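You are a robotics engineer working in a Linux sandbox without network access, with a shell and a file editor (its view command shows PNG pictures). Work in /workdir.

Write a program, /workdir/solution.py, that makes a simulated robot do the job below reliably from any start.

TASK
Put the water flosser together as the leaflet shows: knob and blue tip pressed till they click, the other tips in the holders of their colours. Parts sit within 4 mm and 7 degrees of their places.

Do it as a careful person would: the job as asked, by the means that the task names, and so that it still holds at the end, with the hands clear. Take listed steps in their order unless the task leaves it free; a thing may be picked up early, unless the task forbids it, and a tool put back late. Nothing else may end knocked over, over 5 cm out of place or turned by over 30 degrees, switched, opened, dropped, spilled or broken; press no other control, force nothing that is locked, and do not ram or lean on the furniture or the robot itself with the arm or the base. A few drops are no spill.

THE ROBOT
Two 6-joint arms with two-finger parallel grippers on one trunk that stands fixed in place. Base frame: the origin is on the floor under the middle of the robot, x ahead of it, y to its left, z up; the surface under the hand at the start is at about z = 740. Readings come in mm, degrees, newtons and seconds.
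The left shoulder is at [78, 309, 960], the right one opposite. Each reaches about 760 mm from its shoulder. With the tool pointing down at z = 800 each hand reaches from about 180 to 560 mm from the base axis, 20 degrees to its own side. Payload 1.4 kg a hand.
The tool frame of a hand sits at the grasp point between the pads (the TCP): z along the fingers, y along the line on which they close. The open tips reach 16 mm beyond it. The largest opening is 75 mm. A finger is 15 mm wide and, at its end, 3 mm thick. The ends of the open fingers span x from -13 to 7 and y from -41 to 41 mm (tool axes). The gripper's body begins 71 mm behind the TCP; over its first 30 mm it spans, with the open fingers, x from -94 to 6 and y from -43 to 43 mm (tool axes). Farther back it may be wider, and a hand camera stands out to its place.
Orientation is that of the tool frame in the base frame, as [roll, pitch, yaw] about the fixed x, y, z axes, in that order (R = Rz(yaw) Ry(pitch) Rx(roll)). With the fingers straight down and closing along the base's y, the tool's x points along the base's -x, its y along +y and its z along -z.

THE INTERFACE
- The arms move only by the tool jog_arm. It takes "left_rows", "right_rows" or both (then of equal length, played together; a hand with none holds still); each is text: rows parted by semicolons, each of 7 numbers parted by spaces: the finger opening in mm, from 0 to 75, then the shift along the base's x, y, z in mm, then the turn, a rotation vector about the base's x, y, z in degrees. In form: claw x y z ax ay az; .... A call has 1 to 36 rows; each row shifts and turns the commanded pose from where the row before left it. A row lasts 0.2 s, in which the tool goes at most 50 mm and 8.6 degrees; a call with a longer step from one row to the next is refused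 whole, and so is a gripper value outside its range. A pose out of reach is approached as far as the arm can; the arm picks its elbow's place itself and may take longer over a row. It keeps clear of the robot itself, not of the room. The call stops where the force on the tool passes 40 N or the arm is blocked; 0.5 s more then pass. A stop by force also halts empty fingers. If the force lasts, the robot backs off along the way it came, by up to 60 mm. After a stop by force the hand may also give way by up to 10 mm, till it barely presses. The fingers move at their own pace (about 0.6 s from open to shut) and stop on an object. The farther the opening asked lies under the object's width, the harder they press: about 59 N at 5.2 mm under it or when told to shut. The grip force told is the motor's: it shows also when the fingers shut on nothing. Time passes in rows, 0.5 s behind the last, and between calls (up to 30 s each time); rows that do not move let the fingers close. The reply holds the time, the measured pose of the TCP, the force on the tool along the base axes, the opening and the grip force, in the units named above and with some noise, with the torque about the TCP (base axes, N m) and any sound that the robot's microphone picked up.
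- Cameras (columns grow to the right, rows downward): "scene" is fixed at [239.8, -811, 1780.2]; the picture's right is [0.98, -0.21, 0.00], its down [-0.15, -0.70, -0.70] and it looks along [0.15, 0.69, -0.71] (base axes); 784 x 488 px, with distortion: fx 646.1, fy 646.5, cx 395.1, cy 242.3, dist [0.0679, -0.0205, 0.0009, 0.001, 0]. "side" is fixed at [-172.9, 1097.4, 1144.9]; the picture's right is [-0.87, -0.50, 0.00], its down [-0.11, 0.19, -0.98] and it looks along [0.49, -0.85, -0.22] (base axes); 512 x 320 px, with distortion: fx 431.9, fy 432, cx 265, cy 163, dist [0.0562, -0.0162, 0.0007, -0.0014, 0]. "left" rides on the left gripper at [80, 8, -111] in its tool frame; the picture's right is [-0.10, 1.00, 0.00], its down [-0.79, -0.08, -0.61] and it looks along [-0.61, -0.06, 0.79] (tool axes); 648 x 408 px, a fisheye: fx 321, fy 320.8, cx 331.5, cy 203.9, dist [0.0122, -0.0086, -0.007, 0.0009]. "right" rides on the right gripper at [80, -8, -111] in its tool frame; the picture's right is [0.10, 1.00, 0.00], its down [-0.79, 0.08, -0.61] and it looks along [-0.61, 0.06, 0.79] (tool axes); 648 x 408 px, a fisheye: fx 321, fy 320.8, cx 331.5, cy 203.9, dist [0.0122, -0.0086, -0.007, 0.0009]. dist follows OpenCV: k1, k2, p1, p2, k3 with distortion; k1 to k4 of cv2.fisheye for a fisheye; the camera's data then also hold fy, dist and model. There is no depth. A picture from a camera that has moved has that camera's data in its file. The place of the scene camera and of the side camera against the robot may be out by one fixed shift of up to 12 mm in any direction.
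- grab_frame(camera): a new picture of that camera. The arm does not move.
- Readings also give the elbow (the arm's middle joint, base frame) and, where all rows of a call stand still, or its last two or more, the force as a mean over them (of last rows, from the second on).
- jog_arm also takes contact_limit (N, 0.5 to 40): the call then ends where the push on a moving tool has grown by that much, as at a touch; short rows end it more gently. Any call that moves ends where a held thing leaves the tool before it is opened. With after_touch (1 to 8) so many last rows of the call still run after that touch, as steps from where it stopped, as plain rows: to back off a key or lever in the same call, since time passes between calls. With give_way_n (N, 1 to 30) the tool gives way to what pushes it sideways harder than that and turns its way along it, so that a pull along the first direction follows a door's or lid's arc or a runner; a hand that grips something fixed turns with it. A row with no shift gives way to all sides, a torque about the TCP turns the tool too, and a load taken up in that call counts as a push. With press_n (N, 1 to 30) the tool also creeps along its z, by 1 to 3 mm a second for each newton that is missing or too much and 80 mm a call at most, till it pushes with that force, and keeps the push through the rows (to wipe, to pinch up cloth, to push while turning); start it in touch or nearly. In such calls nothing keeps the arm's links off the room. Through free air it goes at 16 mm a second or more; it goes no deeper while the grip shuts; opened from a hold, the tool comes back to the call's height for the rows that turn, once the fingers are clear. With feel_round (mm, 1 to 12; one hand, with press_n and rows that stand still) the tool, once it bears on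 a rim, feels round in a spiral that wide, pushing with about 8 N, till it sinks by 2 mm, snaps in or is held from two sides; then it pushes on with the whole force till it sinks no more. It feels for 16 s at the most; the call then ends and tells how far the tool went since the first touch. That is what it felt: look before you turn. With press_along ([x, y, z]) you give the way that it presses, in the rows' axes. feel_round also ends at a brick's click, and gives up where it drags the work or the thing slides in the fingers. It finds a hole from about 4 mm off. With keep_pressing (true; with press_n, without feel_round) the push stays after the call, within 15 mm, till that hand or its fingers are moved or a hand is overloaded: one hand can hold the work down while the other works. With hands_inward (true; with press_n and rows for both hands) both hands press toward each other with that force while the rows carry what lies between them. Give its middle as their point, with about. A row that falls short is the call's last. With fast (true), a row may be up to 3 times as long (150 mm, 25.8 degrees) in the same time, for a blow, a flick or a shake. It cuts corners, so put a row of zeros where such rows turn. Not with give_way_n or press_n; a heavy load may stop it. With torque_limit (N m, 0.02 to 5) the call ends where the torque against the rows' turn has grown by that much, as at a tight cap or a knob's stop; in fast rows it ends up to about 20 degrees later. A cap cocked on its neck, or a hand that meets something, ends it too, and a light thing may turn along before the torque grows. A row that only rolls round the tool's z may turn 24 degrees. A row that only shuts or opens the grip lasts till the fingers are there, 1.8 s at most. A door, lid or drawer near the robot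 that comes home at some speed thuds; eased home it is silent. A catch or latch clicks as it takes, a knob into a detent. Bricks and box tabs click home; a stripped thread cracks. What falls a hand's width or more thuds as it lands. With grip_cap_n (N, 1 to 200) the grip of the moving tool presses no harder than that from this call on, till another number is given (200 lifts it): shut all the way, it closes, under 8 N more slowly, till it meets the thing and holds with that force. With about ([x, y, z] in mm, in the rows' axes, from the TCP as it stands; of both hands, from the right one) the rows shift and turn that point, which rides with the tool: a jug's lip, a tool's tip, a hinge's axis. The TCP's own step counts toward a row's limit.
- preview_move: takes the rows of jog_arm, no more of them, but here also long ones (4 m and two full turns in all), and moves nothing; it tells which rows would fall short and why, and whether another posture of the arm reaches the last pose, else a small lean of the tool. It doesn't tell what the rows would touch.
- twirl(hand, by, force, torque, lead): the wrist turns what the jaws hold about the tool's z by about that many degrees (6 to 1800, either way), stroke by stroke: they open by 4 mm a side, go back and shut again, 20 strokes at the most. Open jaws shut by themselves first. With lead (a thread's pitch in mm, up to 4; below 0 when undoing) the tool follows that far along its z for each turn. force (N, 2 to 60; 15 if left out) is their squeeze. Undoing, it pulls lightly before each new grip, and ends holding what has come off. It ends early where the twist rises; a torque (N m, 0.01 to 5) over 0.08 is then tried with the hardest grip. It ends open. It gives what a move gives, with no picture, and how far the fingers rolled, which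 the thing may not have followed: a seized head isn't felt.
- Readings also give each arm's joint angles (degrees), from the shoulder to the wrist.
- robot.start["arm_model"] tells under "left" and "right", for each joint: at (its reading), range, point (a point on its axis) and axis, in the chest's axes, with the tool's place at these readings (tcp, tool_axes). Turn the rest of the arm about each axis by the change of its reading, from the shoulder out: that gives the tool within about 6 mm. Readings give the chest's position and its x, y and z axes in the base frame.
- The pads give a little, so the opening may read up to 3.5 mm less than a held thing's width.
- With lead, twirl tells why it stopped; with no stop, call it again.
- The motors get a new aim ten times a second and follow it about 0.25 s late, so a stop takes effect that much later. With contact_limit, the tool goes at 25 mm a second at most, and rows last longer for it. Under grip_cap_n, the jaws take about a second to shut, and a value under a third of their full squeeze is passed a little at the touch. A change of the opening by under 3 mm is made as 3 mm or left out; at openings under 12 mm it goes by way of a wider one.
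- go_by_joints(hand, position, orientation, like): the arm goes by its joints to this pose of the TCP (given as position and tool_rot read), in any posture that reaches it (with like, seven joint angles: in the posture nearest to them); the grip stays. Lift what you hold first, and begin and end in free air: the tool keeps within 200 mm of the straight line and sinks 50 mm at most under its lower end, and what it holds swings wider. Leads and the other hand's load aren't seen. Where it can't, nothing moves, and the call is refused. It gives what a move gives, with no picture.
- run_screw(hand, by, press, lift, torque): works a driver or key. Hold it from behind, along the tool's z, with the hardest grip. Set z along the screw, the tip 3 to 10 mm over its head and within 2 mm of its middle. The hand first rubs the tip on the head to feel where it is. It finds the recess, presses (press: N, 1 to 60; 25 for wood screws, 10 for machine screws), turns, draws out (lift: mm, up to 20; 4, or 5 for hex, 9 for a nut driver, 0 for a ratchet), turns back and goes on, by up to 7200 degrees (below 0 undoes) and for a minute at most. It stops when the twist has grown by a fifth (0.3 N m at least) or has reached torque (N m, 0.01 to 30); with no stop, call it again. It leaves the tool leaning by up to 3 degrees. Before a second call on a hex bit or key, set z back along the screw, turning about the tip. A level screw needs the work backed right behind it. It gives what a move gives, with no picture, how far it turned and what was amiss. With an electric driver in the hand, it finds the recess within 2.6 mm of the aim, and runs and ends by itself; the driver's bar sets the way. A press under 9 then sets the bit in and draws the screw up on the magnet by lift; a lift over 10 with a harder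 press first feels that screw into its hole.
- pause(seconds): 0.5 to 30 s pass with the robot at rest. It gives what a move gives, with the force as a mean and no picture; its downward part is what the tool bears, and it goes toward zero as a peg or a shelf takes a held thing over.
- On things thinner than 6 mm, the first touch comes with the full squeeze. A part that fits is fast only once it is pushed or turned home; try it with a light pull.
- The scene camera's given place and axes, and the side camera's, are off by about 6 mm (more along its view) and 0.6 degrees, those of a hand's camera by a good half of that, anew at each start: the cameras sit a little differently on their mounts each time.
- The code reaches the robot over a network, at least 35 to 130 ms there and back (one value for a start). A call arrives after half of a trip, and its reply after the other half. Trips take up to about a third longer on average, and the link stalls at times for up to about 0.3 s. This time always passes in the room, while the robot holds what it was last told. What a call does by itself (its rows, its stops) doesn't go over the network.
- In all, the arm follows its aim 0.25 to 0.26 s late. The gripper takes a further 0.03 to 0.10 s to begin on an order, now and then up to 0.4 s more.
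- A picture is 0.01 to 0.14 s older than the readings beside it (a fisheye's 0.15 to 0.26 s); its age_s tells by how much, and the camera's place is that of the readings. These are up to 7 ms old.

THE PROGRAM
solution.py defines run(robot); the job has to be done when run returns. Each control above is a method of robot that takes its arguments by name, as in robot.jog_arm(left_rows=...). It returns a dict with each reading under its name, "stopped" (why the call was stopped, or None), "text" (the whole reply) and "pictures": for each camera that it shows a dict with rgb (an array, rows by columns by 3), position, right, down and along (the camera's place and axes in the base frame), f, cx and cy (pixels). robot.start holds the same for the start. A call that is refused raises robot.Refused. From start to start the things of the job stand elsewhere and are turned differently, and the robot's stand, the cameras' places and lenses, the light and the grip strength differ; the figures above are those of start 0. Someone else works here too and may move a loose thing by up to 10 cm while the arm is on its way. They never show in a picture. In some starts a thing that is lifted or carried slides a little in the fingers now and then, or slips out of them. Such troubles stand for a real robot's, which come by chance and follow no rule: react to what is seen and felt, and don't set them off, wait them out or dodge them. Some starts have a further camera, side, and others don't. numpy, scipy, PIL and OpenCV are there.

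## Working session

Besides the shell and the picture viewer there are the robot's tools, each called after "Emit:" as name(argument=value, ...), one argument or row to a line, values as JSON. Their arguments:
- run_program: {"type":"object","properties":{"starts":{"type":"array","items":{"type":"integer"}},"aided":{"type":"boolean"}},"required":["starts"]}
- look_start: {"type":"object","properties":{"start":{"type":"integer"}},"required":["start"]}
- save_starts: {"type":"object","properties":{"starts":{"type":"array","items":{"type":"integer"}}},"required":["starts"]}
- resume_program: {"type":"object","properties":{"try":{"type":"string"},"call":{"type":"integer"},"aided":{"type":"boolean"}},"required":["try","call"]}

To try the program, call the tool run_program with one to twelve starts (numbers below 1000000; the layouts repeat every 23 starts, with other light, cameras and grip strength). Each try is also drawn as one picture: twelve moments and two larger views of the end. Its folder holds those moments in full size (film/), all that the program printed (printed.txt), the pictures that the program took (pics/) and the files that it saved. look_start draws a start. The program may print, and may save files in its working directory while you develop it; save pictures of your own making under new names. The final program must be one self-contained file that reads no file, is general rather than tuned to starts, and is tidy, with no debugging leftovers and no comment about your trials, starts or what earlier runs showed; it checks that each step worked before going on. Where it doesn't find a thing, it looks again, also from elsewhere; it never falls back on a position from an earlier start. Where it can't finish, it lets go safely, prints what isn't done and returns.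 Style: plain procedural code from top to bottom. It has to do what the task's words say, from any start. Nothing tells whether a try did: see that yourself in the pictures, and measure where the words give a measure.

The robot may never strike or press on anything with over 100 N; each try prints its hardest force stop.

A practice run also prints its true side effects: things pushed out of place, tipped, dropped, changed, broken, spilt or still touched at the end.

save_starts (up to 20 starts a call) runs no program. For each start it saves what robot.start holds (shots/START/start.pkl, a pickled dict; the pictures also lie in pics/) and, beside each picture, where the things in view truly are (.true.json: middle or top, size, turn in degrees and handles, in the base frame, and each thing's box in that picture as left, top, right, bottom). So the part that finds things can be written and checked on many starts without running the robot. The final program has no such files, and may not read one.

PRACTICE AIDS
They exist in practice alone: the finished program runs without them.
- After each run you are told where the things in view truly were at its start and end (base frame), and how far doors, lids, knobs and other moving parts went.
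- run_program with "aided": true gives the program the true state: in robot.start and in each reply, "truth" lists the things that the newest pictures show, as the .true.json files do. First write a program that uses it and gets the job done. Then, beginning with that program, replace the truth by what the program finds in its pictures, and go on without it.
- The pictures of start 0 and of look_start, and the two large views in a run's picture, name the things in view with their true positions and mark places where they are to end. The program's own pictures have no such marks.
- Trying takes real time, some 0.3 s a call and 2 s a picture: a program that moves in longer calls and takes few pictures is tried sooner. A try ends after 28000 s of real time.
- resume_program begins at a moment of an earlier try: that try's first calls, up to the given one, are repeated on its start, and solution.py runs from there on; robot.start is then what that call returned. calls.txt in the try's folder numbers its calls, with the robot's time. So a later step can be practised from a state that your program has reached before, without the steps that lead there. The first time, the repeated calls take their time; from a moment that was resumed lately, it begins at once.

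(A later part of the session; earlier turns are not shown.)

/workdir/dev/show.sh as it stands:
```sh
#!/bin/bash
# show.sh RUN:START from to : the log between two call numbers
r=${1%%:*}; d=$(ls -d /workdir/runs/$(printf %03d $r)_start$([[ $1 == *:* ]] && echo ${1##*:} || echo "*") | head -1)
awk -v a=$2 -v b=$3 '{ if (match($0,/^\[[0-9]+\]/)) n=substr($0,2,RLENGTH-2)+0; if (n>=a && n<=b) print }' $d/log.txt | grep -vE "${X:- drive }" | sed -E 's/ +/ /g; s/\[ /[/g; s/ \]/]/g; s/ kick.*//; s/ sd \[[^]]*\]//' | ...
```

View /workdir/runs/036_start187/film.png

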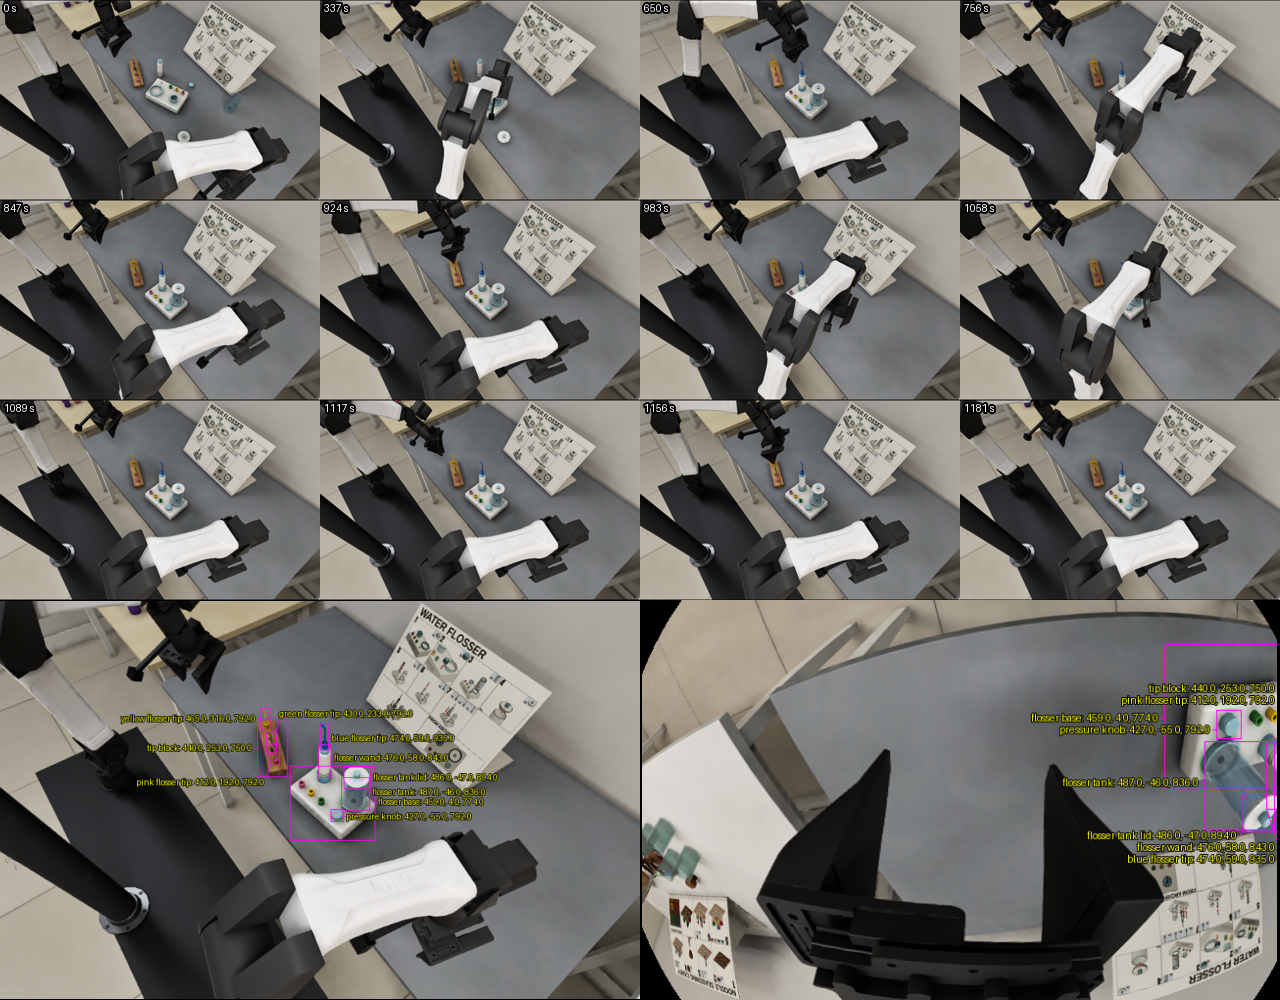

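```bash
cd /workdir && cat runs/036_start187/printed.txt | head -40; SEEN=1 W=220 dev/show.sh 36:187 0 60 | head -120
```

```text
Not done: green, yellow, pink
[0] fingers left [-1.2 -3.7 9.2 -0. -0.1 0.1]
[0] fingers right [-0.6 1.8 4.1 -0.1 -0. 0.1]
[0] search base True (array([480.7, 9.8, 740.]), 0) 
[0] search block True (array([441.4, 240.5, 740.]), 0) 
[0] search leaflet True (array([770.5, 17.8, 740.1]), 31) 
[0] search tank True (array([682.6, -236.2, 740.]), 0) 
[0] search wand True (array([543.1, 156.6, 740.]), 0) 
[0] search lid False None 
[0] search knob True (array([628.3, -12.3, 740.]), 0) 
[0] search blue False None 
[0] search green False None 
[0] search yellow False None 
[0] search pink True (array([412.5, 183.1, 746.3]), 1) 
[3] fingers left [0. 0.2 -0.1 0. -0. -0.]
[3] look left bas:0.7 blo:1.0 lea:0.4 wan:0.7 kno:1.0 pin:0.8
[4] look scene bas:0.9 blo:1.0 lea:0.9 tan:0.6 wan:0.7 kno:1.0 pin:1.0
[4] search lid True (array([403.9, -211.1, 740.]), 0) 
[4] search blue False None 
[4] search green True (array([438. , 223.7, 746.3]), 1) 
[4] search yellow False None 
[7] fingers right [0.1 0.2 -0.3 0. -0. -0.]
[7] look right bas:0.6 blo:0.8 lea:0.2 tan:0.3 lid:1.0 kno:1.0 gre:0.9 pin:0.9
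[8] look scene bas:0.3 blo:1.0 lea:0.9 tan:0.8 wan:0.6 lid:0.7 gre:-0.1 pin:1.0
[8] search blue False None 
[8] search yellow False None 
[8] == ROUND ['knob', 'tank', 'lid', 'wand', 'blue', 'green', 'yellow', 'pink'] 
[11] fingers right [0. 0.1 -0.2 0. 0. -0.]
[11] look right bas:0.6 blo:0.9 lea:0.3 lid:1.0 kno:1.0 gre:0.9 pin:1.0
[12] look scene bas:0.3 blo:1.0 lea:0.9 tan:0.8 wan:0.6 lid:0.8 gre:-0.1 pin:1.0
[12] search blue False None 
[12] search yellow False None 
[12] search blue False None 
[12] search yellow False None 
[15] fingers left [0.1 0.2 -0.1 0. -0. -0.1]
[15] look left bas:0.9 lea:0.7 tan:0.9 wan:0.8 lid:0.9 kno:1.0
[16] look scene bas:0.9 blo:1.0 lea:0.9 tan:0.8 wan:0.7 kno:0.9 gre:-0.1 pin:1.0
[16] search blue False None 
[16] search yellow False None 
[16] search blue False None 
[16] search yellow False None 
[19] fingers right [0. -0. 0. -0. 0. -0.]
[19] look right bas:0.9 blo:0.7 lea:0.8 tan:0.9 wan:0.7 kno:1.0 gre:0.7 pin:0.9
[20] look scene blo:1.0 lea:0.9 tan:0.8 lid:1.0 gre:-0.1 pin:0.9
[20] search blue False None 
[20] search yellow False None 
[20] search blue False None 
[20] search yellow False None 
[23] fingers left [-0. 0.1 -0. 0. 0. -0.1]
[23] look left bas:0.9 blo:1.0 lea:0.5 tan:1.0 wan:0.6 kno:1.0 gre:0.9 pin:0.9
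[24] look scene bas:0.9 blo:0.9 lea:0.9 tan:0.8 wan:0.7 kno:1.0 gre:-0.1 pin:0.9
[24] search blue False None 
[24] search yellow False None 
[24] search blue False None 
[24] search yellow False None 
[27] fingers right [0. -0. 0.1 -0. 0. -0.]
[27] look right bas:0.7 lea:0.7 tan:0.8 lid:0.6 kno:1.0
[28] look scene bas:0.9 blo:1.0 lea:0.9 wan:0.7 kno:1.0 gre:-0.1 pin:1.0
[28] search blue False None 
[28] search yellow False None 
[28] search blue False None 
[28] search yellow False None 
[31] fingers right [-0.1 -0. 0. -0. 0. -0.1]
[31] look right bas:0.9 blo:0.8 lea:0.5 tan:0.9 wan:-0.1 lid:1.0 gre:1.0 pin:0.9
[32] look scene blo:0.9 lea:1.0 tan:0.9 lid:0.9 kno:1.0 gre:-0.1 pin:0.7
[32] search wand False (array([548.9, 154.4, 739.7]), 0) 
[32] search blue True (array([455.1, 262.7, 746.3]), 0) 
[32] search yellow False None 
[32] search yellow False None 
[35] fingers left [-0. 0. -0. 0. 0. -0.]
[35] look left bas:0.7 blo:0.9 lea:0.6 wan:0.8 kno:1.0 blu:0.9 gre:0.9 pin:0.9
[36] look scene bas:0.9 blo:1.0 lea:0.9 tan:0.8 wan:0.7 kno:1.0 blu:-1.0 gre:-0.1 pin:0.9
[36] search blue False (array([455.1, 263.3, 746.1]), 0) 
[36] search yellow True (array([474.4, 305.2, 746.3]), 1) 
[36] search blue False (array([456.3, 264.1, 746.1]), 0) 
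[39] fingers right [0. -0. 0.1 -0. 0. -0.]
[39] look right bas:0.7 lea:0.6 tan:0.9 lid:1.0 kno:0.9
[40] look scene bas:0.2 blo:1.0 lea:0.9 tan:0.8 wan:0.6 blu:-1.0 gre:-0.1 yel:-0.1 pin:1.0
[40] search blue False (array([456.4, 264.2, 746.1]), 0) 
[40] search blue False (array([456.4, 264.2, 746.1]), 0) 
[43] fingers left [-0. 0. 0.1 -0. 0. 0.]
[43] look left bas:0.9 lea:0.4 tan:1.0 wan:0.7 lid:0.9 kno:0.8
[44] look scene bas:0.9 blo:1.0 lea:0.9 tan:0.8 wan:0.7 kno:1.0 blu:-1.0 gre:-0.1 yel:-1.0 pin:0.9
[44] search blue False (array([456.6, 264. , 746.1]), 0) 
[44] search yellow False (array([474.8, 305.2, 746.3]), 1) 
[44] search blue False (array([456.6, 264. , 746.1]), 0) 
[44] search yellow False (array([474.8, 305.2, 746.3]), 1) 
[47] fingers right [-0. -0. 0.1 -0. 0. -0.]
[47] look right bas:0.9 blo:0.8 lea:0.3 tan:0.9 wan:0.7 kno:1.0 blu:0.8 gre:0.9 yel:-0.1 pin:0.9
[48] look scene bas:0.3 blo:1.0 lea:0.9 tan:0.8 wan:0.7 lid:1.0 blu:-1.0 gre:-0.1 yel:-1.0 pin:1.0
[48] search blue False (array([456.4, 264.1, 746.2]), 0) 
[48] search yellow False (array([474.8, 305.3, 746.3]), 1) 
[48] search blue False (array([456.4, 264.1, 746.2]), 0) 
[48] search yellow False (array([474.8, 305.3, 746.3]), 1) 
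[51] fingers right [-0. -0. 0. 0. 0. -0.]
[51] look right bas:0.8 blo:0.6 lea:0.3 wan:0.4 lid:1.0 kno:1.0 blu:0.5 gre:0.8 pin:0.6
[52] look scene bas:0.9 blo:1.0 lea:0.9 tan:0.5 wan:0.7 kno:1.0 blu:-1.0 gre:-0.1 yel:-1.0 pin:1.0
[52] search blue False (array([456.3, 264.1, 746.2]), 0) 
[52] search yellow False (array([474.6, 305.3, 746.3]), 1) 
[52] search blue False (array([456.3, 264.1, 746.2]), 0) 
[52] search yellow False (array([474.6, 305.3, 746.3]), 1) 
Mishap: not seen anywhere: blue, yellow
[52] == TAKE base R50/30: 2.1 (array([481.8, 11.8, 109.7]), array([460., 0., -140.]))
[54] look right bas:0.9 lea:0.9 tan:0.6 wan:0.7 lid:0.9 kno:1.0 | in tool [72.1 57. 180.8] axis [-28.3 -0.5 -49.8]
[55] look scene bas:0.7 lea:0.9 tan:0.8 lid:1.0 kno:1.0
[57] look right bas:0.9 lea:0.8 wan:0.7 lid:0.9 kno:0.4 | in tool [39.6 55.4 122.6] axis [-28.4 -0.2 -49.8]
[59] look right bas:0.9 lea:0.7 wan:0.7 lid:0.8 | in tool [39.9 54.3 84.6] axis [-28.5 -0.3 -49.7]
```

```bash
cd /workdir && cat src/b_vision.py
```

```text
# ---------------------------------------------------------------- pictures

COLOURS = ('dark', 'white', 'steel', 'wood', 'teal') + TIPS
FURNISHINGS = ('base', 'block', 'leaflet')
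PICTURE_NOISE = np.diag(np.square([.1, .1, .1, .15, .15, .15]))
FINGERTIP = np.array([6.5, 1.2, 16])
table_tone = {}     # camera -> the table's colour in its last picture that showed enough of it


def project(picture, points):
    x, y, z = np.moveaxis(points, -1, 0)
    k = picture['dist']
    if picture['model'] == 'fisheye':
        r = np.hypot(x, y) + 1e-9
        t = np.minimum(np.arctan2(r, z), 1.5)
        s = t * t
        gain = t * (1 + s * (k[0] + s * (k[1] + s * (k[2] + s * k[3])))) / r
        a, b = x * gain, y * gain
    else:
        x, y = x / np.maximum(z, 1), y / np.maximum(z, 1)
        s = np.minimum(x * x + y * y, 1.5)
        gain = 1 + s * (k[0] + s * (k[1] + s * k[4]))
        a = x * gain + 2 * k[2] * x * y + k[3] * (s + 2 * x * x)
        b = y * gain + 2 * k[3] * x * y + k[2] * (s + 2 * y * y)
    return np.stack([picture['cx'] + picture['f'] * a, picture['cy'] + picture['fy'] * b], -1)


def sample(image, pixels):
    flat = pixels.reshape(-1, 2).astype(np.float32)
    grid = np.pad(flat, ((0, 1024 - len(flat) % 1024), (0, 0))).reshape(-1, 1024, 2)
    values = cv2.remap(image, grid, None, cv2.INTER_LINEAR).reshape((-1,) + image.shape[2:])
    return values[:len(flat)].reshape(pixels.shape[:-1] + image.shape[2:])


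def shade(view, colour, pixels):
    """How well the pixels match the colour; colour is an index into COLOURS, or an array of them."""
    height, width = view['rgb'].shape[:2]
    row = np.clip(pixels[..., 1], 0, height - 1) + height * np.asarray(colour)
    return sample(view['colours'], np.stack([np.clip(pixels[..., 0], 0, width - 1), row], -1))


def pixels_of(view, points):
    return project(view['picture'], apply(inv(pose(view['node'])), points))


def make_view(picture, camera):
    """Soft colour maps, measured against the table's own colour, and a mask of what the robot leaves free."""
    rgb = picture['rgb'].astype(np.float32)
    view = dict(picture=picture, hand=camera, node=camera if camera == 'scene' else camera + ' camera',
                rgb=cv2.GaussianBlur(rgb, (0, 0), .6), seen={})
    log = np.log(cv2.GaussianBlur(rgb, (0, 0), .7) + 10)
    tones = np.dstack([log[..., 0] - log[..., 1], log[..., 2] - log[..., 1], log.mean(2)])
    free = cv2.erode((cv2.blur(rgb.max(2), (9, 9)) > 0).astype(np.float32), np.ones((9, 9)), borderValue=0)
    for hand in HANDS:
        balls = placed(inv(pose(view['node'])), body_balls(true_links(hand), opening[hand]))
        for ball in balls[(balls[:, 2] > 50) & (hand != camera)]:
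            centre, *rim = project(picture, ball[:3] + ball[3] * np.eye(3, k=-1))
            cv2.circle(free, centre.astype(int).tolist(), int(length(rim - centre).max()) + 2, 0, -1)
    spots = np.mgrid[340:760:12, -450:500:12, TABLE:TABLE + 1].reshape(3, -1).T
    spots = pixels_of(view, spots[~hidden(view, spots, known(*missing))])
    table = sample(tones, spots[sample(free, spots) > .9])
    table = table[table[:, 2] > 4]
    if len(table) > 60:
        middling = np.abs(table[:, 2] - np.sort(table[:, 2])[len(table) // 2]) < .3
        table_tone[camera] = np.median(table[middling], 0)
    u, v, light = np.moveaxis(tones - table_tone.get(camera, np.median(tones, (0, 1))), 2, 0)
    grey = ramp(np.abs(u - .04), .14, .08) * ramp(np.abs(v + .05), .2, .12)
    maps = dict(dark=ramp(light, -.7, -1), steel=np.clip(1.5 - 3 * light, 0, 5),
                white=grey * np.clip(2.5 * light + 6 * (u - v), 0, 2),
                wood=ramp(u, .1, .18) * ramp(-v, .2, .32) * ramp(u + .4 * v, -.08, 0),
                teal=ramp(-u, .04, .1) * ramp(v - .55 * u, -.03, .03) * ramp(v + .3 * u, .2, .1),
                blue=ramp(v - .2 * u, .15, .3) * ramp(u, .25, .1) * ramp(light, -.1, -.3),
                green=ramp(-v, .15, .3) * ramp(u + .1 * v, -.03, -.15),
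                yellow=ramp(-v, .4, .6) * ramp(u, .03, .12) * ramp(u + .4 * v, .03, -.05),
                pink=ramp(u, .15, .3) * ramp(v + .3 * u, -.1, 0))
    shaded_teal = cv2.GaussianBlur(u, (0, 0), 1.5) < -.13
    black = ((maps['dark'] > .5) & (np.hypot(u, v) < .33) & ~shaded_teal).astype(np.uint8)
    _, patches, stats, _ = cv2.connectedComponentsWithStats(cv2.morphologyEx(black, cv2.MORPH_OPEN, np.ones((3, 3))))
    black = (patches > 0) & (stats[patches, cv2.CC_STAT_AREA] > 900)
    view['free'] = free * (1 - cv2.dilate(black.astype(np.float32), np.ones((5, 5))))
    view['colours'] = np.vstack([maps[colour] for colour in COLOURS]).astype(np.float32)
    return view


def round_outline(solid, eye, step):
    """Points, tangents and outward directions of a round solid's edges, about its middle."""
    radius, _, half = solid['half']
    far, bearing = np.hypot(*eye[:2]), np.arctan2(eye[1], eye[0])
    up, pieces = np.array([0, 0, 1.0]), []
    rims = [(radius, half, eye[2] < half, 1, 1), (radius, -half, eye[2] > -half, 1, -1)]
    if solid['bore']:
        rims += [(solid['bore'], half, True, -1, 1), (solid['bore'], -half, False, -1, 0)]
    for r, z, near, outward, upward in rims if radius > 2.5 else ():
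        span = np.arccos(min(1, r / far))
        span = span if near else np.pi - span
        count = int(2 * span * r / step) + 2
        a = bearing + (0 if near else np.pi) + span * np.linspace(-1, 1, 2 * count + 1)[1::2]
        e = np.c_[np.cos(a), np.sin(a), 0 * a]
        pieces.append((r * e + z * up, np.cross(up, e), outward * e + upward * up))
    for side in (-1, 1) if far > radius else ():
        a = bearing + side * np.arccos(radius / far)
        e = np.array([np.cos(a), np.sin(a), 0])
        count = int(2 * half / step * far / length(eye)) + 1
        z = half * np.linspace(-1, 1, 2 * count + 1)[1::2]
        pieces.append((radius * e + np.outer(z, up), np.tile(up, (count, 1)), np.tile(e, (count, 1))))
    return pieces


def brick_outline(solid, eye, step):
    """The same for a brick with rounded edges."""
    fillet, core, pieces = solid['fillet'], solid['half'] - solid['fillet'], []
    for i, a, b, side in itertools.product(range(3), (-1, 1), (-1, 1), (-1, 1)):
        along, signs = np.eye(3)[i], np.roll([0, a, b], i)
        sight = (eye - signs * core) * (1 - along)
        ratio = min(1, fillet / length(sight))
        sight = sight / length(sight)
        e = sight * ratio + side * np.cross(along, sight) * np.sqrt(1 - ratio ** 2)
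        if (e * signs > 0).sum() == 2 and core[i] > 6:
            count = int(core[i] / step) + 1
            s = (core[i] - 5) * np.linspace(-1, 1, 2 * count + 1)[1::2]
            pieces.append((signs * core + fillet * e + np.outer(s, along), np.tile(along, (count, 1)),
                           np.tile(e, (count, 1))))
    return pieces


def hidden_by(solid, eye, points):
    """Whether the solid lies between the eye and the points; all in the frame of its thing."""
    origin, rays = eye - solid['middle'], points - eye
    rays = np.where(np.abs(rays) < 1e-9, 1e-9, rays)
    half = solid['half'] - (.1 if solid['round'] else .3 + .4 * solid['fillet'])
    a, b = (-half - origin) / rays, (half - origin) / rays
    enter = np.maximum(np.minimum(a, b).max(1), 0)
    leave = np.minimum(np.maximum(a, b).min(1), 1 - .7 / length(rays))
    if not solid['round']:
        return enter < leave
    nearest = np.clip(-(rays[:, :2] @ origin[:2]) / (rays[:, :2] ** 2).sum(1), enter, leave)
    first, least, last = (length(origin[:2] + t[:, None] * rays[:, :2]) for t in (enter, nearest, leave))
    return (enter < leave) & (least < half[0] - .1) & (np.maximum(first, last) > solid['bore'] + .2)


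def hidden(view, points, frames, colour=None):
    """Whether any of these things (or only their solids of one colour) hides the points."""
    eye, out = pose(view['node'])[:3, 3], np.zeros(len(points), bool)
    for name, T in frames.items():
        back = inv(T)
        local_eye, local = apply(back, eye), apply(back, points)
        for solid in SOLIDS[name]:
            if solid['colour'] and colour in (None, solid['colour']):
                out |= hidden_by(solid, local_eye, local)
    return out


def misleading(view, name, T, eye, points, solids):
    """Which of the thing's edges are easily mistaken, by points just inside them."""
    if name == 'wand' and parent.get(name) == 'base':
        return solids == 2      # the gap between it and its cup would pass for its ring
    out = np.zeros(len(points), bool)
    if name == 'knob' and 0 < eye[2] < 16 + .55 * length(eye[:2]) < 110:
        out |= points[:, 2] > 13        # seen flat, its top mirrors the room
    if name == 'knob' and parent.get(name) in HANDS:
        out |= hidden(view, apply(T, 2 * points - eye), known(name), 'teal')    # the rings behind it have its colour
    return out


def outline(view, name, T):
    """The edges that the thing would show at T, in its own frame."""
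    eye = apply(inv(T), pose(view['node'])[:3, 3])
    step = max(1, 3 * length(eye) / view['picture']['f'])
    pieces = []
    for i, solid in enumerate(SOLIDS[name]):
        edges = round_outline if solid['round'] else brick_outline
        for points, along, outward in edges(solid, eye - solid['middle'], step) if solid['colour'] else []:
            tags = np.tile([i, COLOURS.index(solid['colour'])], (len(points), 1))
            pieces.append((points + solid['middle'], along, outward, tags))
    points, along, outward, tags = (np.concatenate(part) for part in zip(*pieces))
    across = np.cross(along, points - eye)
    across *= (np.sign((across * outward).sum(1)) / length(across))[:, None]
    facing = ~hidden(view, apply(T, points), {} if name == 'tank' else {name: T})
    facing &= ~misleading(view, name, T, eye, points - 2 * across, tags[:, 0])
    shown = facing & ~hidden(view, apply(T, points), known(name, *missing))
    return dict(points=points[shown], along=along[shown], across=across[shown],
                solid=tags[shown, 0], colour=tags[shown, 1], whole=facing.sum())


def contrast(view, edges, T, moves, gap):
    """How much more of their colour lies inside the edges than outside, for each move of the thing."""
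    pick = slice(None, None, len(edges['points']) // 120 + 1)
    points, across = edges['points'][pick], edges['across'][pick]
    inner, outer = (pixels_of(view, apply(T, points + s * gap * across) + moves[:, None]) for s in (-1, 1))
    steps = shade(view, edges['colour'][pick], inner) - shade(view, edges['colour'][pick], outer)
    free = sample(view['free'], outer)
    return (steps * free).sum(1) / np.maximum(free.sum(1), .6 * len(points) + 1)


def seek(view, colour, pixels, normals, reach):
    """Distance along each normal to the edge at which its colour ends, and whether there is one."""
    s = np.arange(-int(2 * reach) - 7, int(2 * reach) + 8) / 2
    line = pixels[:, None] + s[:, None] * normals[:, None]
    match, rgb, rows = shade(view, colour[:, None], line), sample(view['rgb'], line), np.arange(len(line))
    drop = (match[:, 1:-11] + match[:, 3:-9] - match[:, 9:-3] - match[:, 11:-1]) / 2
    drop *= np.exp(-.35 * (s[6:-6] / reach) ** 2)
    i = drop.argmax(1) + 6
    slope = np.einsum('nsc,nc->ns', rgb[:, :-2] - rgb[:, 2:], rgb[rows, i - 4] - rgb[rows, i + 4])
    peak = slope[rows[:, None], i[:, None] + np.arange(-4, 3)].argmax(1)
    j = i - 4 + peak
    before, top, after = slope[rows, j - 1], slope[rows, j], slope[rows, j + 1]
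    offset = s[j + 1] + .25 * (before - after) / np.minimum(before - 2 * top + after, -1e-6)
    offset = np.where((peak > 0) & (peak < 6), offset, s[i])
    free = sample(view['free'], pixels + offset[:, None] * normals)
    return offset, (drop.max(1) > .35) & (free > .5)


def linearise(view, T, points, normals):
    """How far the points' pixels go along their normals for each part of a twist of their frame."""
    pixels = pixels_of(view, apply(T, points[:, None] + .01 * np.vstack([np.zeros(3), np.eye(3)])))
    gradient = np.einsum('nkc,nc->nk', pixels[:, 1:] - pixels[:, :1], normals) / .01
    return np.c_[gradient, np.cross(points, gradient) * RAD]


def fit(view, name, T, prior, twist, reaches):
    """Draws the thing's outline onto the picture's edges, starting from T moved by the twist."""
    count = len(SOLIDS[name])
    scale = view['picture']['f'] / length(T[:3, 3] - pose(view['node'])[:3, 3])
    noise = np.hypot(.3, [solid['blur'] * scale / 2 for solid in SOLIDS[name]])
    weight = np.diag(np.r_[np.zeros(6), noise ** -2])
    weight[:6, :6] = np.linalg.inv(prior)
    state = np.r_[twist, np.zeros(count)]
    for n, reach in enumerate(reaches):
        now = T @ nudge(state[:6])
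        if n in (0, 2):
            edges = outline(view, name, now)
        points = edges['points']
        pixels = pixels_of(view, apply(now, points))
        tangents = pixels_of(view, apply(now, points + .1 * edges['along'])) - pixels
        normals = tangents[:, ::-1] * [1, -1] / (length(tangents)[:, None] + 1e-12)
        outward = pixels_of(view, apply(now, points + .1 * edges['across'])) - pixels
        normals *= np.sign((outward * normals).sum(1))[:, None]
        offset, found = seek(view, edges['colour'], pixels, normals, reach)
        J = np.c_[linearise(view, now, points, normals), np.eye(count)[edges['solid']]]
        target = offset + J[:, :6] @ state[:6]
        share = found * np.minimum(1, 14 / (np.bincount(edges['solid'], found, count) + 1))[edges['solid']]
        sigma = np.maximum(noise[edges['solid']], reach / 8)
        for _ in range(4):
            w = share / (sigma ** 2 + ((target - J @ state) / 2.2) ** 2)
            posterior = np.linalg.inv(weight + J.T @ (w[:, None] * J))
            state = posterior @ (J.T @ (w * target))
    agree = found & (np.abs(target - J @ state) < 3.3 * sigma)
    due = agree | (sample(view['free'], pixels) > .5)
    inside = shade(view, edges['colour'], pixels - 1.5 * normals) > .4
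    blends = inside & (shade(view, edges['colour'], pixels + 2 * normals) > .4)
    faint = (edges['colour'] < COLOURS.index('wood')) | (name == 'tank')
    against = (due & ~agree & ~blends) * np.where(faint, .4, 1)
    return dict(twist=state[:6], posterior=posterior[:6, :6], agree=agree.sum(), due=due.sum(), total=len(points),
                support=agree.sum() / max(1, agree.sum() + against.sum()),
                share=agree.sum() / max(1, due.sum(), .7 * edges['whole']),
                surprise=np.sqrt(state[:6] @ weight[:6, :6] @ state[:6]))


def middle_of(name):
    return np.mean([solid['middle'] for solid in SOLIDS[name] if solid['colour']], 0)


def match(view, name, T, prior):
    """The best fit of a thing that is near T, by a search across the line of sight where the doubt is wide."""
    middle = middle_of(name)
    sight = middle - apply(inv(T), pose(view['node'])[:3, 3])
    pixel = length(sight) / view['picture']['f']
    plane = np.linalg.svd(sight[None])[2][1:]
    A = plane @ adjoint(shift(*-middle))[:3]
< truncated lines 272-299 >
...stack([np.zeros(3), axes, -axes]):
        plain &= sample(view['free'], pixels_of(view, points + aside)) > .5
        plain &= ~hidden(view, points + aside, known(name))
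    telling = plain & (edges['colour'] >= COLOURS.index('wood'))
    tinted = telling & (shade(view, edges['colour'], pixels_of(view, points)) > .4)
    return plain.sum() > max(14, .45 * len(points)) and tinted.sum() <= .2 * telling.sum()


def sharpness(view, name, T):
    """The share of the thing's outline at T along which the picture has an edge, of whatever colours."""
    edges = outline(view, name, T)
    inner, outer = (pixels_of(view, apply(T, edges['points'] + s * edges['across'])) for s in (-.7, .7))
    steps = length(np.log((sample(view['rgb'], inner) + 10) / (sample(view['rgb'], outer) + 10)))
    free = sample(view['free'], outer)
    return ramp(steps, .08, .25) @ free / (free.sum() + 1)


def slipped(view, name):
    """Among the frames in the hand to which a held part may have slid and swung, the one that suits the picture."""
    tool, options = pose(parent[name]), []
    down = tool[:3, 1] * tool[2, 1] - [0, 0, 1]
    moves = np.outer(np.arange(-10, 42), down)
    for angle in (0,) if name in ('knob', 'lid', 'base') else range(-12, 13, 3):
        T = tool @ shift(z=8) @ turn('y', angle) @ shift(z=-8) @ rest[name]
        scores = contrast(view, outline(view, name, T), T, moves, 1) - .001 * length(moves) - .003 * abs(angle)
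        options.append((scores.max(), inv(tool) @ shift(*moves[scores.argmax()]) @ T))
    return max(options, key=lambda option: option[0])[1]


def measure(view, name):
    """Fits the thing near where the filter has it. A small part's distance is trusted less than its bearing."""
    T, H, noise = pose(name), relative(name, view['node']), PICTURE_NOISE.copy()
    if name not in FURNISHINGS:
        sight = middle_of(name) - apply(inv(T), pose(view['node'])[:3, 3])
        noise[:3, :3] += np.outer(sight, sight) * (.03 if parent[name] == view['hand'] else .01) ** 2
    prior = H @ cov @ H.T + noise
    return dict(match(view, name, T, prior), H=H, prior=prior)


def measure_moved(view, name, first):
    """Supposes that the thing has moved a little, and keeps that if it fits better than the first measure."""
    before, unmoved = copy.deepcopy(FILTER), pose(name) @ nudge(first['twist'])
    if parent[name] in HANDS:
        rest[name] = slipped(view, name)
    loosen(name, *upset(name))
    second = measure(view, name)
    if parent[name] in HANDS:
        needed = .95 * first['agree'] if first['surprise'] > 3.5 else 1.15 * first['agree'] + 4
        gain = sharpness(view, name, pose(name) @ nudge(second['twist'])) - sharpness(view, name, unmoved)
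        better = gain > .03 and second['agree'] > needed and second['support'] > .6 and second['share'] > .3
    else:
        better = second['support'] > .75 and second['share'] > .45
    if better and second['support'] > first['support'] - .05 and second['surprise'] < 5:
        return second
    restore(before)
    return first


def track(view, name, lenient=True):
    """Updates the thing from the view. Gives the share of its outline seen; under 0 if it should show and doesn't."""
    edges = outline(view, name, pose(name))
    if (sample(view['free'], pixels_of(view, apply(pose(name), edges['points']))) > .5).sum() < 12:
        return 0
    result = measure(view, name)
    poor = result['support'] < .6 or result['surprise'] > 6
    if parent[name] in HANDS:
        suspect = parent[name] == view['hand'] and not entered(name)
    else:
        suspect = poor and (parent[name] is None or view['hand'] in HANDS)
    if lenient and suspect:
        result = measure_moved(view, name, result)
    if (result['support'] > .6 and result['agree'] >= max(10, .25 * result['due']) and result['surprise'] < 6
            and result['share'] > min(.35, result['doubt'] / 15)):
        absorb(result['H'], result['prior'], result['twist'], result['posterior'])
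        missing.discard(name)
        return result['share']
    if result['support'] < .4 and absent(view, name, edges):
        missing.add(name)
        return -1
    return -.1 * (result['due'] > .4 * edges['whole'])


def track_all(view, lenient=True, first='base'):
    return {name: track(view, name, lenient) for name in sorted(known(), key=lambda name: name != first)}


def register(view):
    """Tracks all things in a hand's view from afar.

    One false match can mislead the rest. So where several don't fit, each is tried first, with the arm in doubt."""
    apart = [name for name in known() if parent[name] is None]
    before = copy.deepcopy(FILTER)
    seen = track_all(view)
    best, top = copy.deepcopy(FILTER), sum(seen[name] for name in apart) + 1
    if sum(seen[name] < 0 for name in apart) > 1:
        for first in [name for name in apart if seen[name]]:
            restore(before)
            doubt_arm(view['hand'])
            again = track_all(view, False, first)
            score = sum(again[name] for name in apart)
            if score > top:
                best, top, seen = copy.deepcopy(FILTER), score, again
    restore(best)
    return seen


def find_fingertip(view, pixel, axes):
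    """How far the finger's dark, wedge-shaped end lies from the pixel, along it and across; None if unclear."""
    grid = np.mgrid[-40:40:.5, -40:40:.5]
    dark = shade(view, COLOURS.index('dark'), pixel + np.moveaxis(grid, 0, -1) @ axes)
    down, across = np.mgrid[-9:5:.5, -8:8.5:.5]
    wedge = ramp(np.minimum(-.4 - down, 2 - .42 * down - np.abs(across)), -1, 1).astype(np.float32)
    misfit = cv2.matchTemplate(dark, wedge, cv2.TM_SQDIFF) / wedge.size
    i, j = np.unravel_index(misfit.argmin(), misfit.shape)
    return grid[:, i, j] - [down[0, 0], across[0, 0]] if misfit[i, j] < .04 else None


def check_fingers(view):
    """Finds the ends of the open fingers in the hand's own picture, which tells how the camera sits."""
    hand, rows, offsets = view['hand'], [], []
    T, H = pose(hand), relative(hand, view['node'])
    for side in (-1, 1):
        end = (FINGERTIP + [0, opening[hand] / 2, 0]) * [1, side, 1]
        pixel, root = pixels_of(view, apply(T, np.array([end, end - [4, 0, 10]])))
        axes = np.array([pixel - root, (pixel - root)[::-1] * [1, -1]]) / length(pixel - root)
        offsets.append(find_fingertip(view, pixel, axes))
        rows.append(linearise(view, T, np.array([end, end]), axes))
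    if any(offset is None for offset in offsets):
        return
    J, offsets, prior = np.vstack(rows), np.concatenate(offsets), H @ cov @ H.T + PICTURE_NOISE
    spread = J @ prior @ J.T + .7 ** 2 * np.eye(4)
    if offsets @ np.linalg.solve(spread, offsets) < 36:
        gain = prior @ J.T @ np.linalg.inv(spread)
        absorb(H, prior, gain @ offsets, prior - gain @ J @ prior)


# How a thing may rest on the table, the yaws to try, the solids by whose colour it is looked for, the grid's step.
STANDING = [(shift(), [0])]
LEANING = [(shift(z=29 * np.sin(lean * RAD)) @ turn('y', lean), range(0, 360, 15)) for lean in (35, 60)]
SEARCHES = {
    'base': ([(shift(), range(0, 360, 8))], (0, 1, 2), 4),
    'block': ([(shift(), range(0, 180, 6))], (0,), 5),
    'leaflet': ([(LEAFLET_LEAN, range(-114, -65, 4))], (0,), 12),
    'tank': (STANDING + [(shift(z=29) @ turn('y', 90), range(0, 180, 10))] + LEANING, (0,), 4),
    'wand': (STANDING + [(shift(z=15) @ turn('y', 90), range(0, 360, 6))], (0,), 3),
    'lid': (STANDING, (0,), 3),
    'knob': (STANDING + [(shift(z=13) @ turn('y', 90), range(0, 180, 20))], (0,), 3),
    **{tip: ([(shift(z=6.3), [0]), (shift(z=7) @ turn('y', 92), range(0, 360, 5))], (0,), 2) for tip in TIPS},
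}


def guesses(view, name, stances, floor):
    """Poses over these points of the floor at which the thing's outline suits the picture, best first."""
    _, anchors, step = SEARCHES[name]
    eye, others, out = pose(view['node'])[:3, 3], known(name, *missing), []
    for (stance, yaws), anchor in itertools.product(stances, anchors):
        solid = SOLIDS[name][anchor]
        spots = floor + [0, 0, apply(stance, solid['middle'])[2]]
        pixels = pixels_of(view, spots)
        spots = spots[shade(view, COLOURS.index(solid['colour']), pixels) * sample(view['free'], pixels) > .5]
        spots = spots[~hidden(view, eye + 2 * (spots - eye), others, solid['colour'])]
        cells = np.unique(spots[:, :2] // (40 * step), axis=0, return_inverse=True)[1].ravel()
        for cell, yaw in itertools.product(np.unique(cells), yaws):
            group = spots[cells == cell]
            centre = group.mean(0)
            T = shift(*centre) @ turn('z', yaw) @ frame([0, 0, 0], stance[:3, :3]) @ shift(*-solid['middle'])
            edges = outline(view, name, T)
            if len(edges['points']) > 10:
                gap = max(.6 * step, 1.5 * length(centre - eye) / view['picture']['f'])
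                scores = contrast(view, edges, T, group - centre, gap)
                out.append((scores.max(), shift(*(group[scores.argmax()] - centre)) @ T))
    return [T for score, T in sorted(out, key=lambda guess: -guess[0]) if score > .15]


def candidates(view, name, anywhere):
    """Carriers, frames and doubts that the thing might have. A part that has been lost may also have fallen."""
    stances, _, step = SEARCHES[name]
    floor = np.mgrid[180:1000:step, -620:620:step, TABLE:TABLE + 1].reshape(3, -1).T
    H = adjoint(inv(shift(500, 0, TABLE))) @ sensitivity(view['node'])
    far, lean = step + np.sqrt(np.trace((H @ cov @ H.T)[:3, :3])), 1.5 if name in TIPS else .2
    if name in rest and not anywhere:
        floor = floor[length(floor[:, :2] - pose(name)[:2, 3]) < 250]
    out = [(None, T, [far, far, .3, lean, lean, 6]) for T in guesses(view, name, stances[:1], floor)[:4]]
    located = name in PLACES and {name, 'base', PLACES[name][0]} <= set(rest)
    if located and (name in missing | dropped or fallen(pose(name))):
        floor[:, 2] += 44 * (np.abs(apply(inv(pose('base')), floor)[:, :2]) < [95, 62]).all(1)
        out += [(None, T, [far, far, 2, 4, 4, 6]) for T in guesses(view, name, stances[name in TIPS:2], floor)[:4]]
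        out += [(None, T, [far, far, 3, 9, 9, 9]) for T in guesses(view, name, stances[2:], floor)[:6]]
        if length((pose(name) - place_of(name))[:2, 3]) < 100:
            out.append((*PLACES[name][:2], [1, 1, 2, 2, 2, 1]))
    return out


def shows_colour(view, name, solid):
    """Whether this solid of the part has its colour all over, as far as it is in view."""
    inside = np.mgrid[-.5:1:.5, -.5:1:.5, -.7:.8:.2].reshape(3, -1).T
    points = apply(pose(name), solid['middle'] + solid['half'] * inside)
    pixels = pixels_of(view, points[~hidden(view, points, known(name, *missing))])
    free = sample(view['free'], pixels)
    return (shade(view, COLOURS.index(solid['colour']), pixels) > .4) @ free > .6 * free.sum()


def plausible(view, name):
    """Whether the part can rest like this. An empty holder looks much like its tip, but for the neck."""
    T, others = pose(name), known(name, *missing)
    room = dict(zip(['table', 'slab', *others], gaps(placed(T, part_balls(name)), others)))
    if fallen(T):
        return shows_colour(view, name, SOLIDS[name][0]) and min(room.values()) > -7
    if name in HOLDERS and room.get('base', FAR) < 3:
        return entered(name) and shows_colour(view, name, SOLIDS[name][1])
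    return entered(name) or room.get('base', FAR) > -7


def try_place(views, name, carrier, local, sigma):
    """Supposes the thing there and tells how far the views bear that out; nothing unless the first one does."""
    settle(name, carrier, local, sigma)
    score = track(views[0], name, False)
    if score < .35 or name in PLACES and not plausible(views[0], name):
        return 0
    score += sum(max(-.6, track(view, name, False)) for view in views[1:])
    return score * (.8 if name in PLACES and fallen(local) else 1)


def search(views, name, anywhere):
    """Looks for the thing in the views and takes the place that they bear out best. Tells whether there was one."""
    before = best = copy.deepcopy(FILTER)
    top = max(.45, sum(view['seen'].get(name, 0) for view in views) + .1)
    for view in views:
        for candidate in candidates(view, name, anywhere):
            score = try_place([view] + [other for other in views if other is not view], name, *candidate)
            if score > top:
                top, best = score, copy.deepcopy(FILTER)
            restore(before)
    restore(best)
    if best is not before:
        missing.discard(name)
    return best is not before


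def dark_spot(view, point):
    """How much darker the picture is at about this point than a little way round it."""
    axes, steel = pose(view['node'])[:3, :2].T, COLOURS.index('steel')
    near = point + np.mgrid[-4:5, -4:5].reshape(2, -1).T @ axes
    inner, outer = pixels_of(view, near), pixels_of(view, near[:, None] + 11 * np.vstack([axes, -axes]))
    depth = shade(view, steel, inner) - np.sort(shade(view, steel, outer), 1)[:, 2]
    return (depth * sample(view['free'], outer).min(1)).max()


def check_tank_ends(views):
    """The bottom of a lying tank is the end with the dark valve."""
    ends = apply(pose('tank'), np.array([[0, 0, 3.8], [0, 0, 102.8]]))
    bottom, top = (sum(dark_spot(view, end) for view in views) for end in ends)
    if top > bottom + .1:
        reframe('tank', shift(z=106.6) @ turn('x', 180))


def knob_evidence(view, T):
    """How well the view bears out a knob near T: by its outline, an even face, and a dark hole in its bottom only."""
    before = copy.deepcopy(FILTER)
    settle('knob', None, T, [5, 5, 1, .3, .3, 4])
    result = measure(view, 'knob')
    restore(before)
    T = T @ nudge(result['twist']) @ shift(*middle_of('knob'))
    eye = apply(inv(T), pose(view['node'])[:3, 3])
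    face = T @ turn('z', np.arange(0, 360, 20)) @ shift(z=7.5 * np.sign(eye[2]))
    light = np.log(sample(view['rgb'], pixels_of(view, apply(face, np.outer([1, 8], [1, 0, 0])))).mean(-1) + 10)
    inner, outer = light.T
    hole = ramp(np.median(outer) - inner.min(), .1, .3)
    odd = 1 - ramp(outer.std(), .2, .06) * (hole if eye[2] < 0 else 1 - hole)
    return result['share'] * (1 - .7 * odd * ramp(abs(eye[2]) / length(eye), .15, .4))


def check_lid(views):
    """Tries whether the lid rests with one side on the tank's rim, and keeps that if it fits much better."""
    before, (carrier, local, rim), found = copy.deepcopy(FILTER), PLACES['lid'], []
    for T in [local, *local @ turn('z', np.arange(0, 360, 45)) @ shift(2, 0, rim / 2) @ turn('y', -9)]:
        settle('lid', carrier, T, [1, 1, .5, 1.5, 1.5, .1])
        fits = [measure(view, 'lid') for view in views]
        found.append((sum(result['agree'] for result in fits), T @ nudge(fits[0]['twist'])))
    restore(before)
    score, T = max(found, key=lambda option: option[0])
    if score > 1.2 * found[0][0] and lean_of(T) > 6:
        settle('lid', carrier, T, [1, 1, 1, 1.5, 1.5, .1])
```

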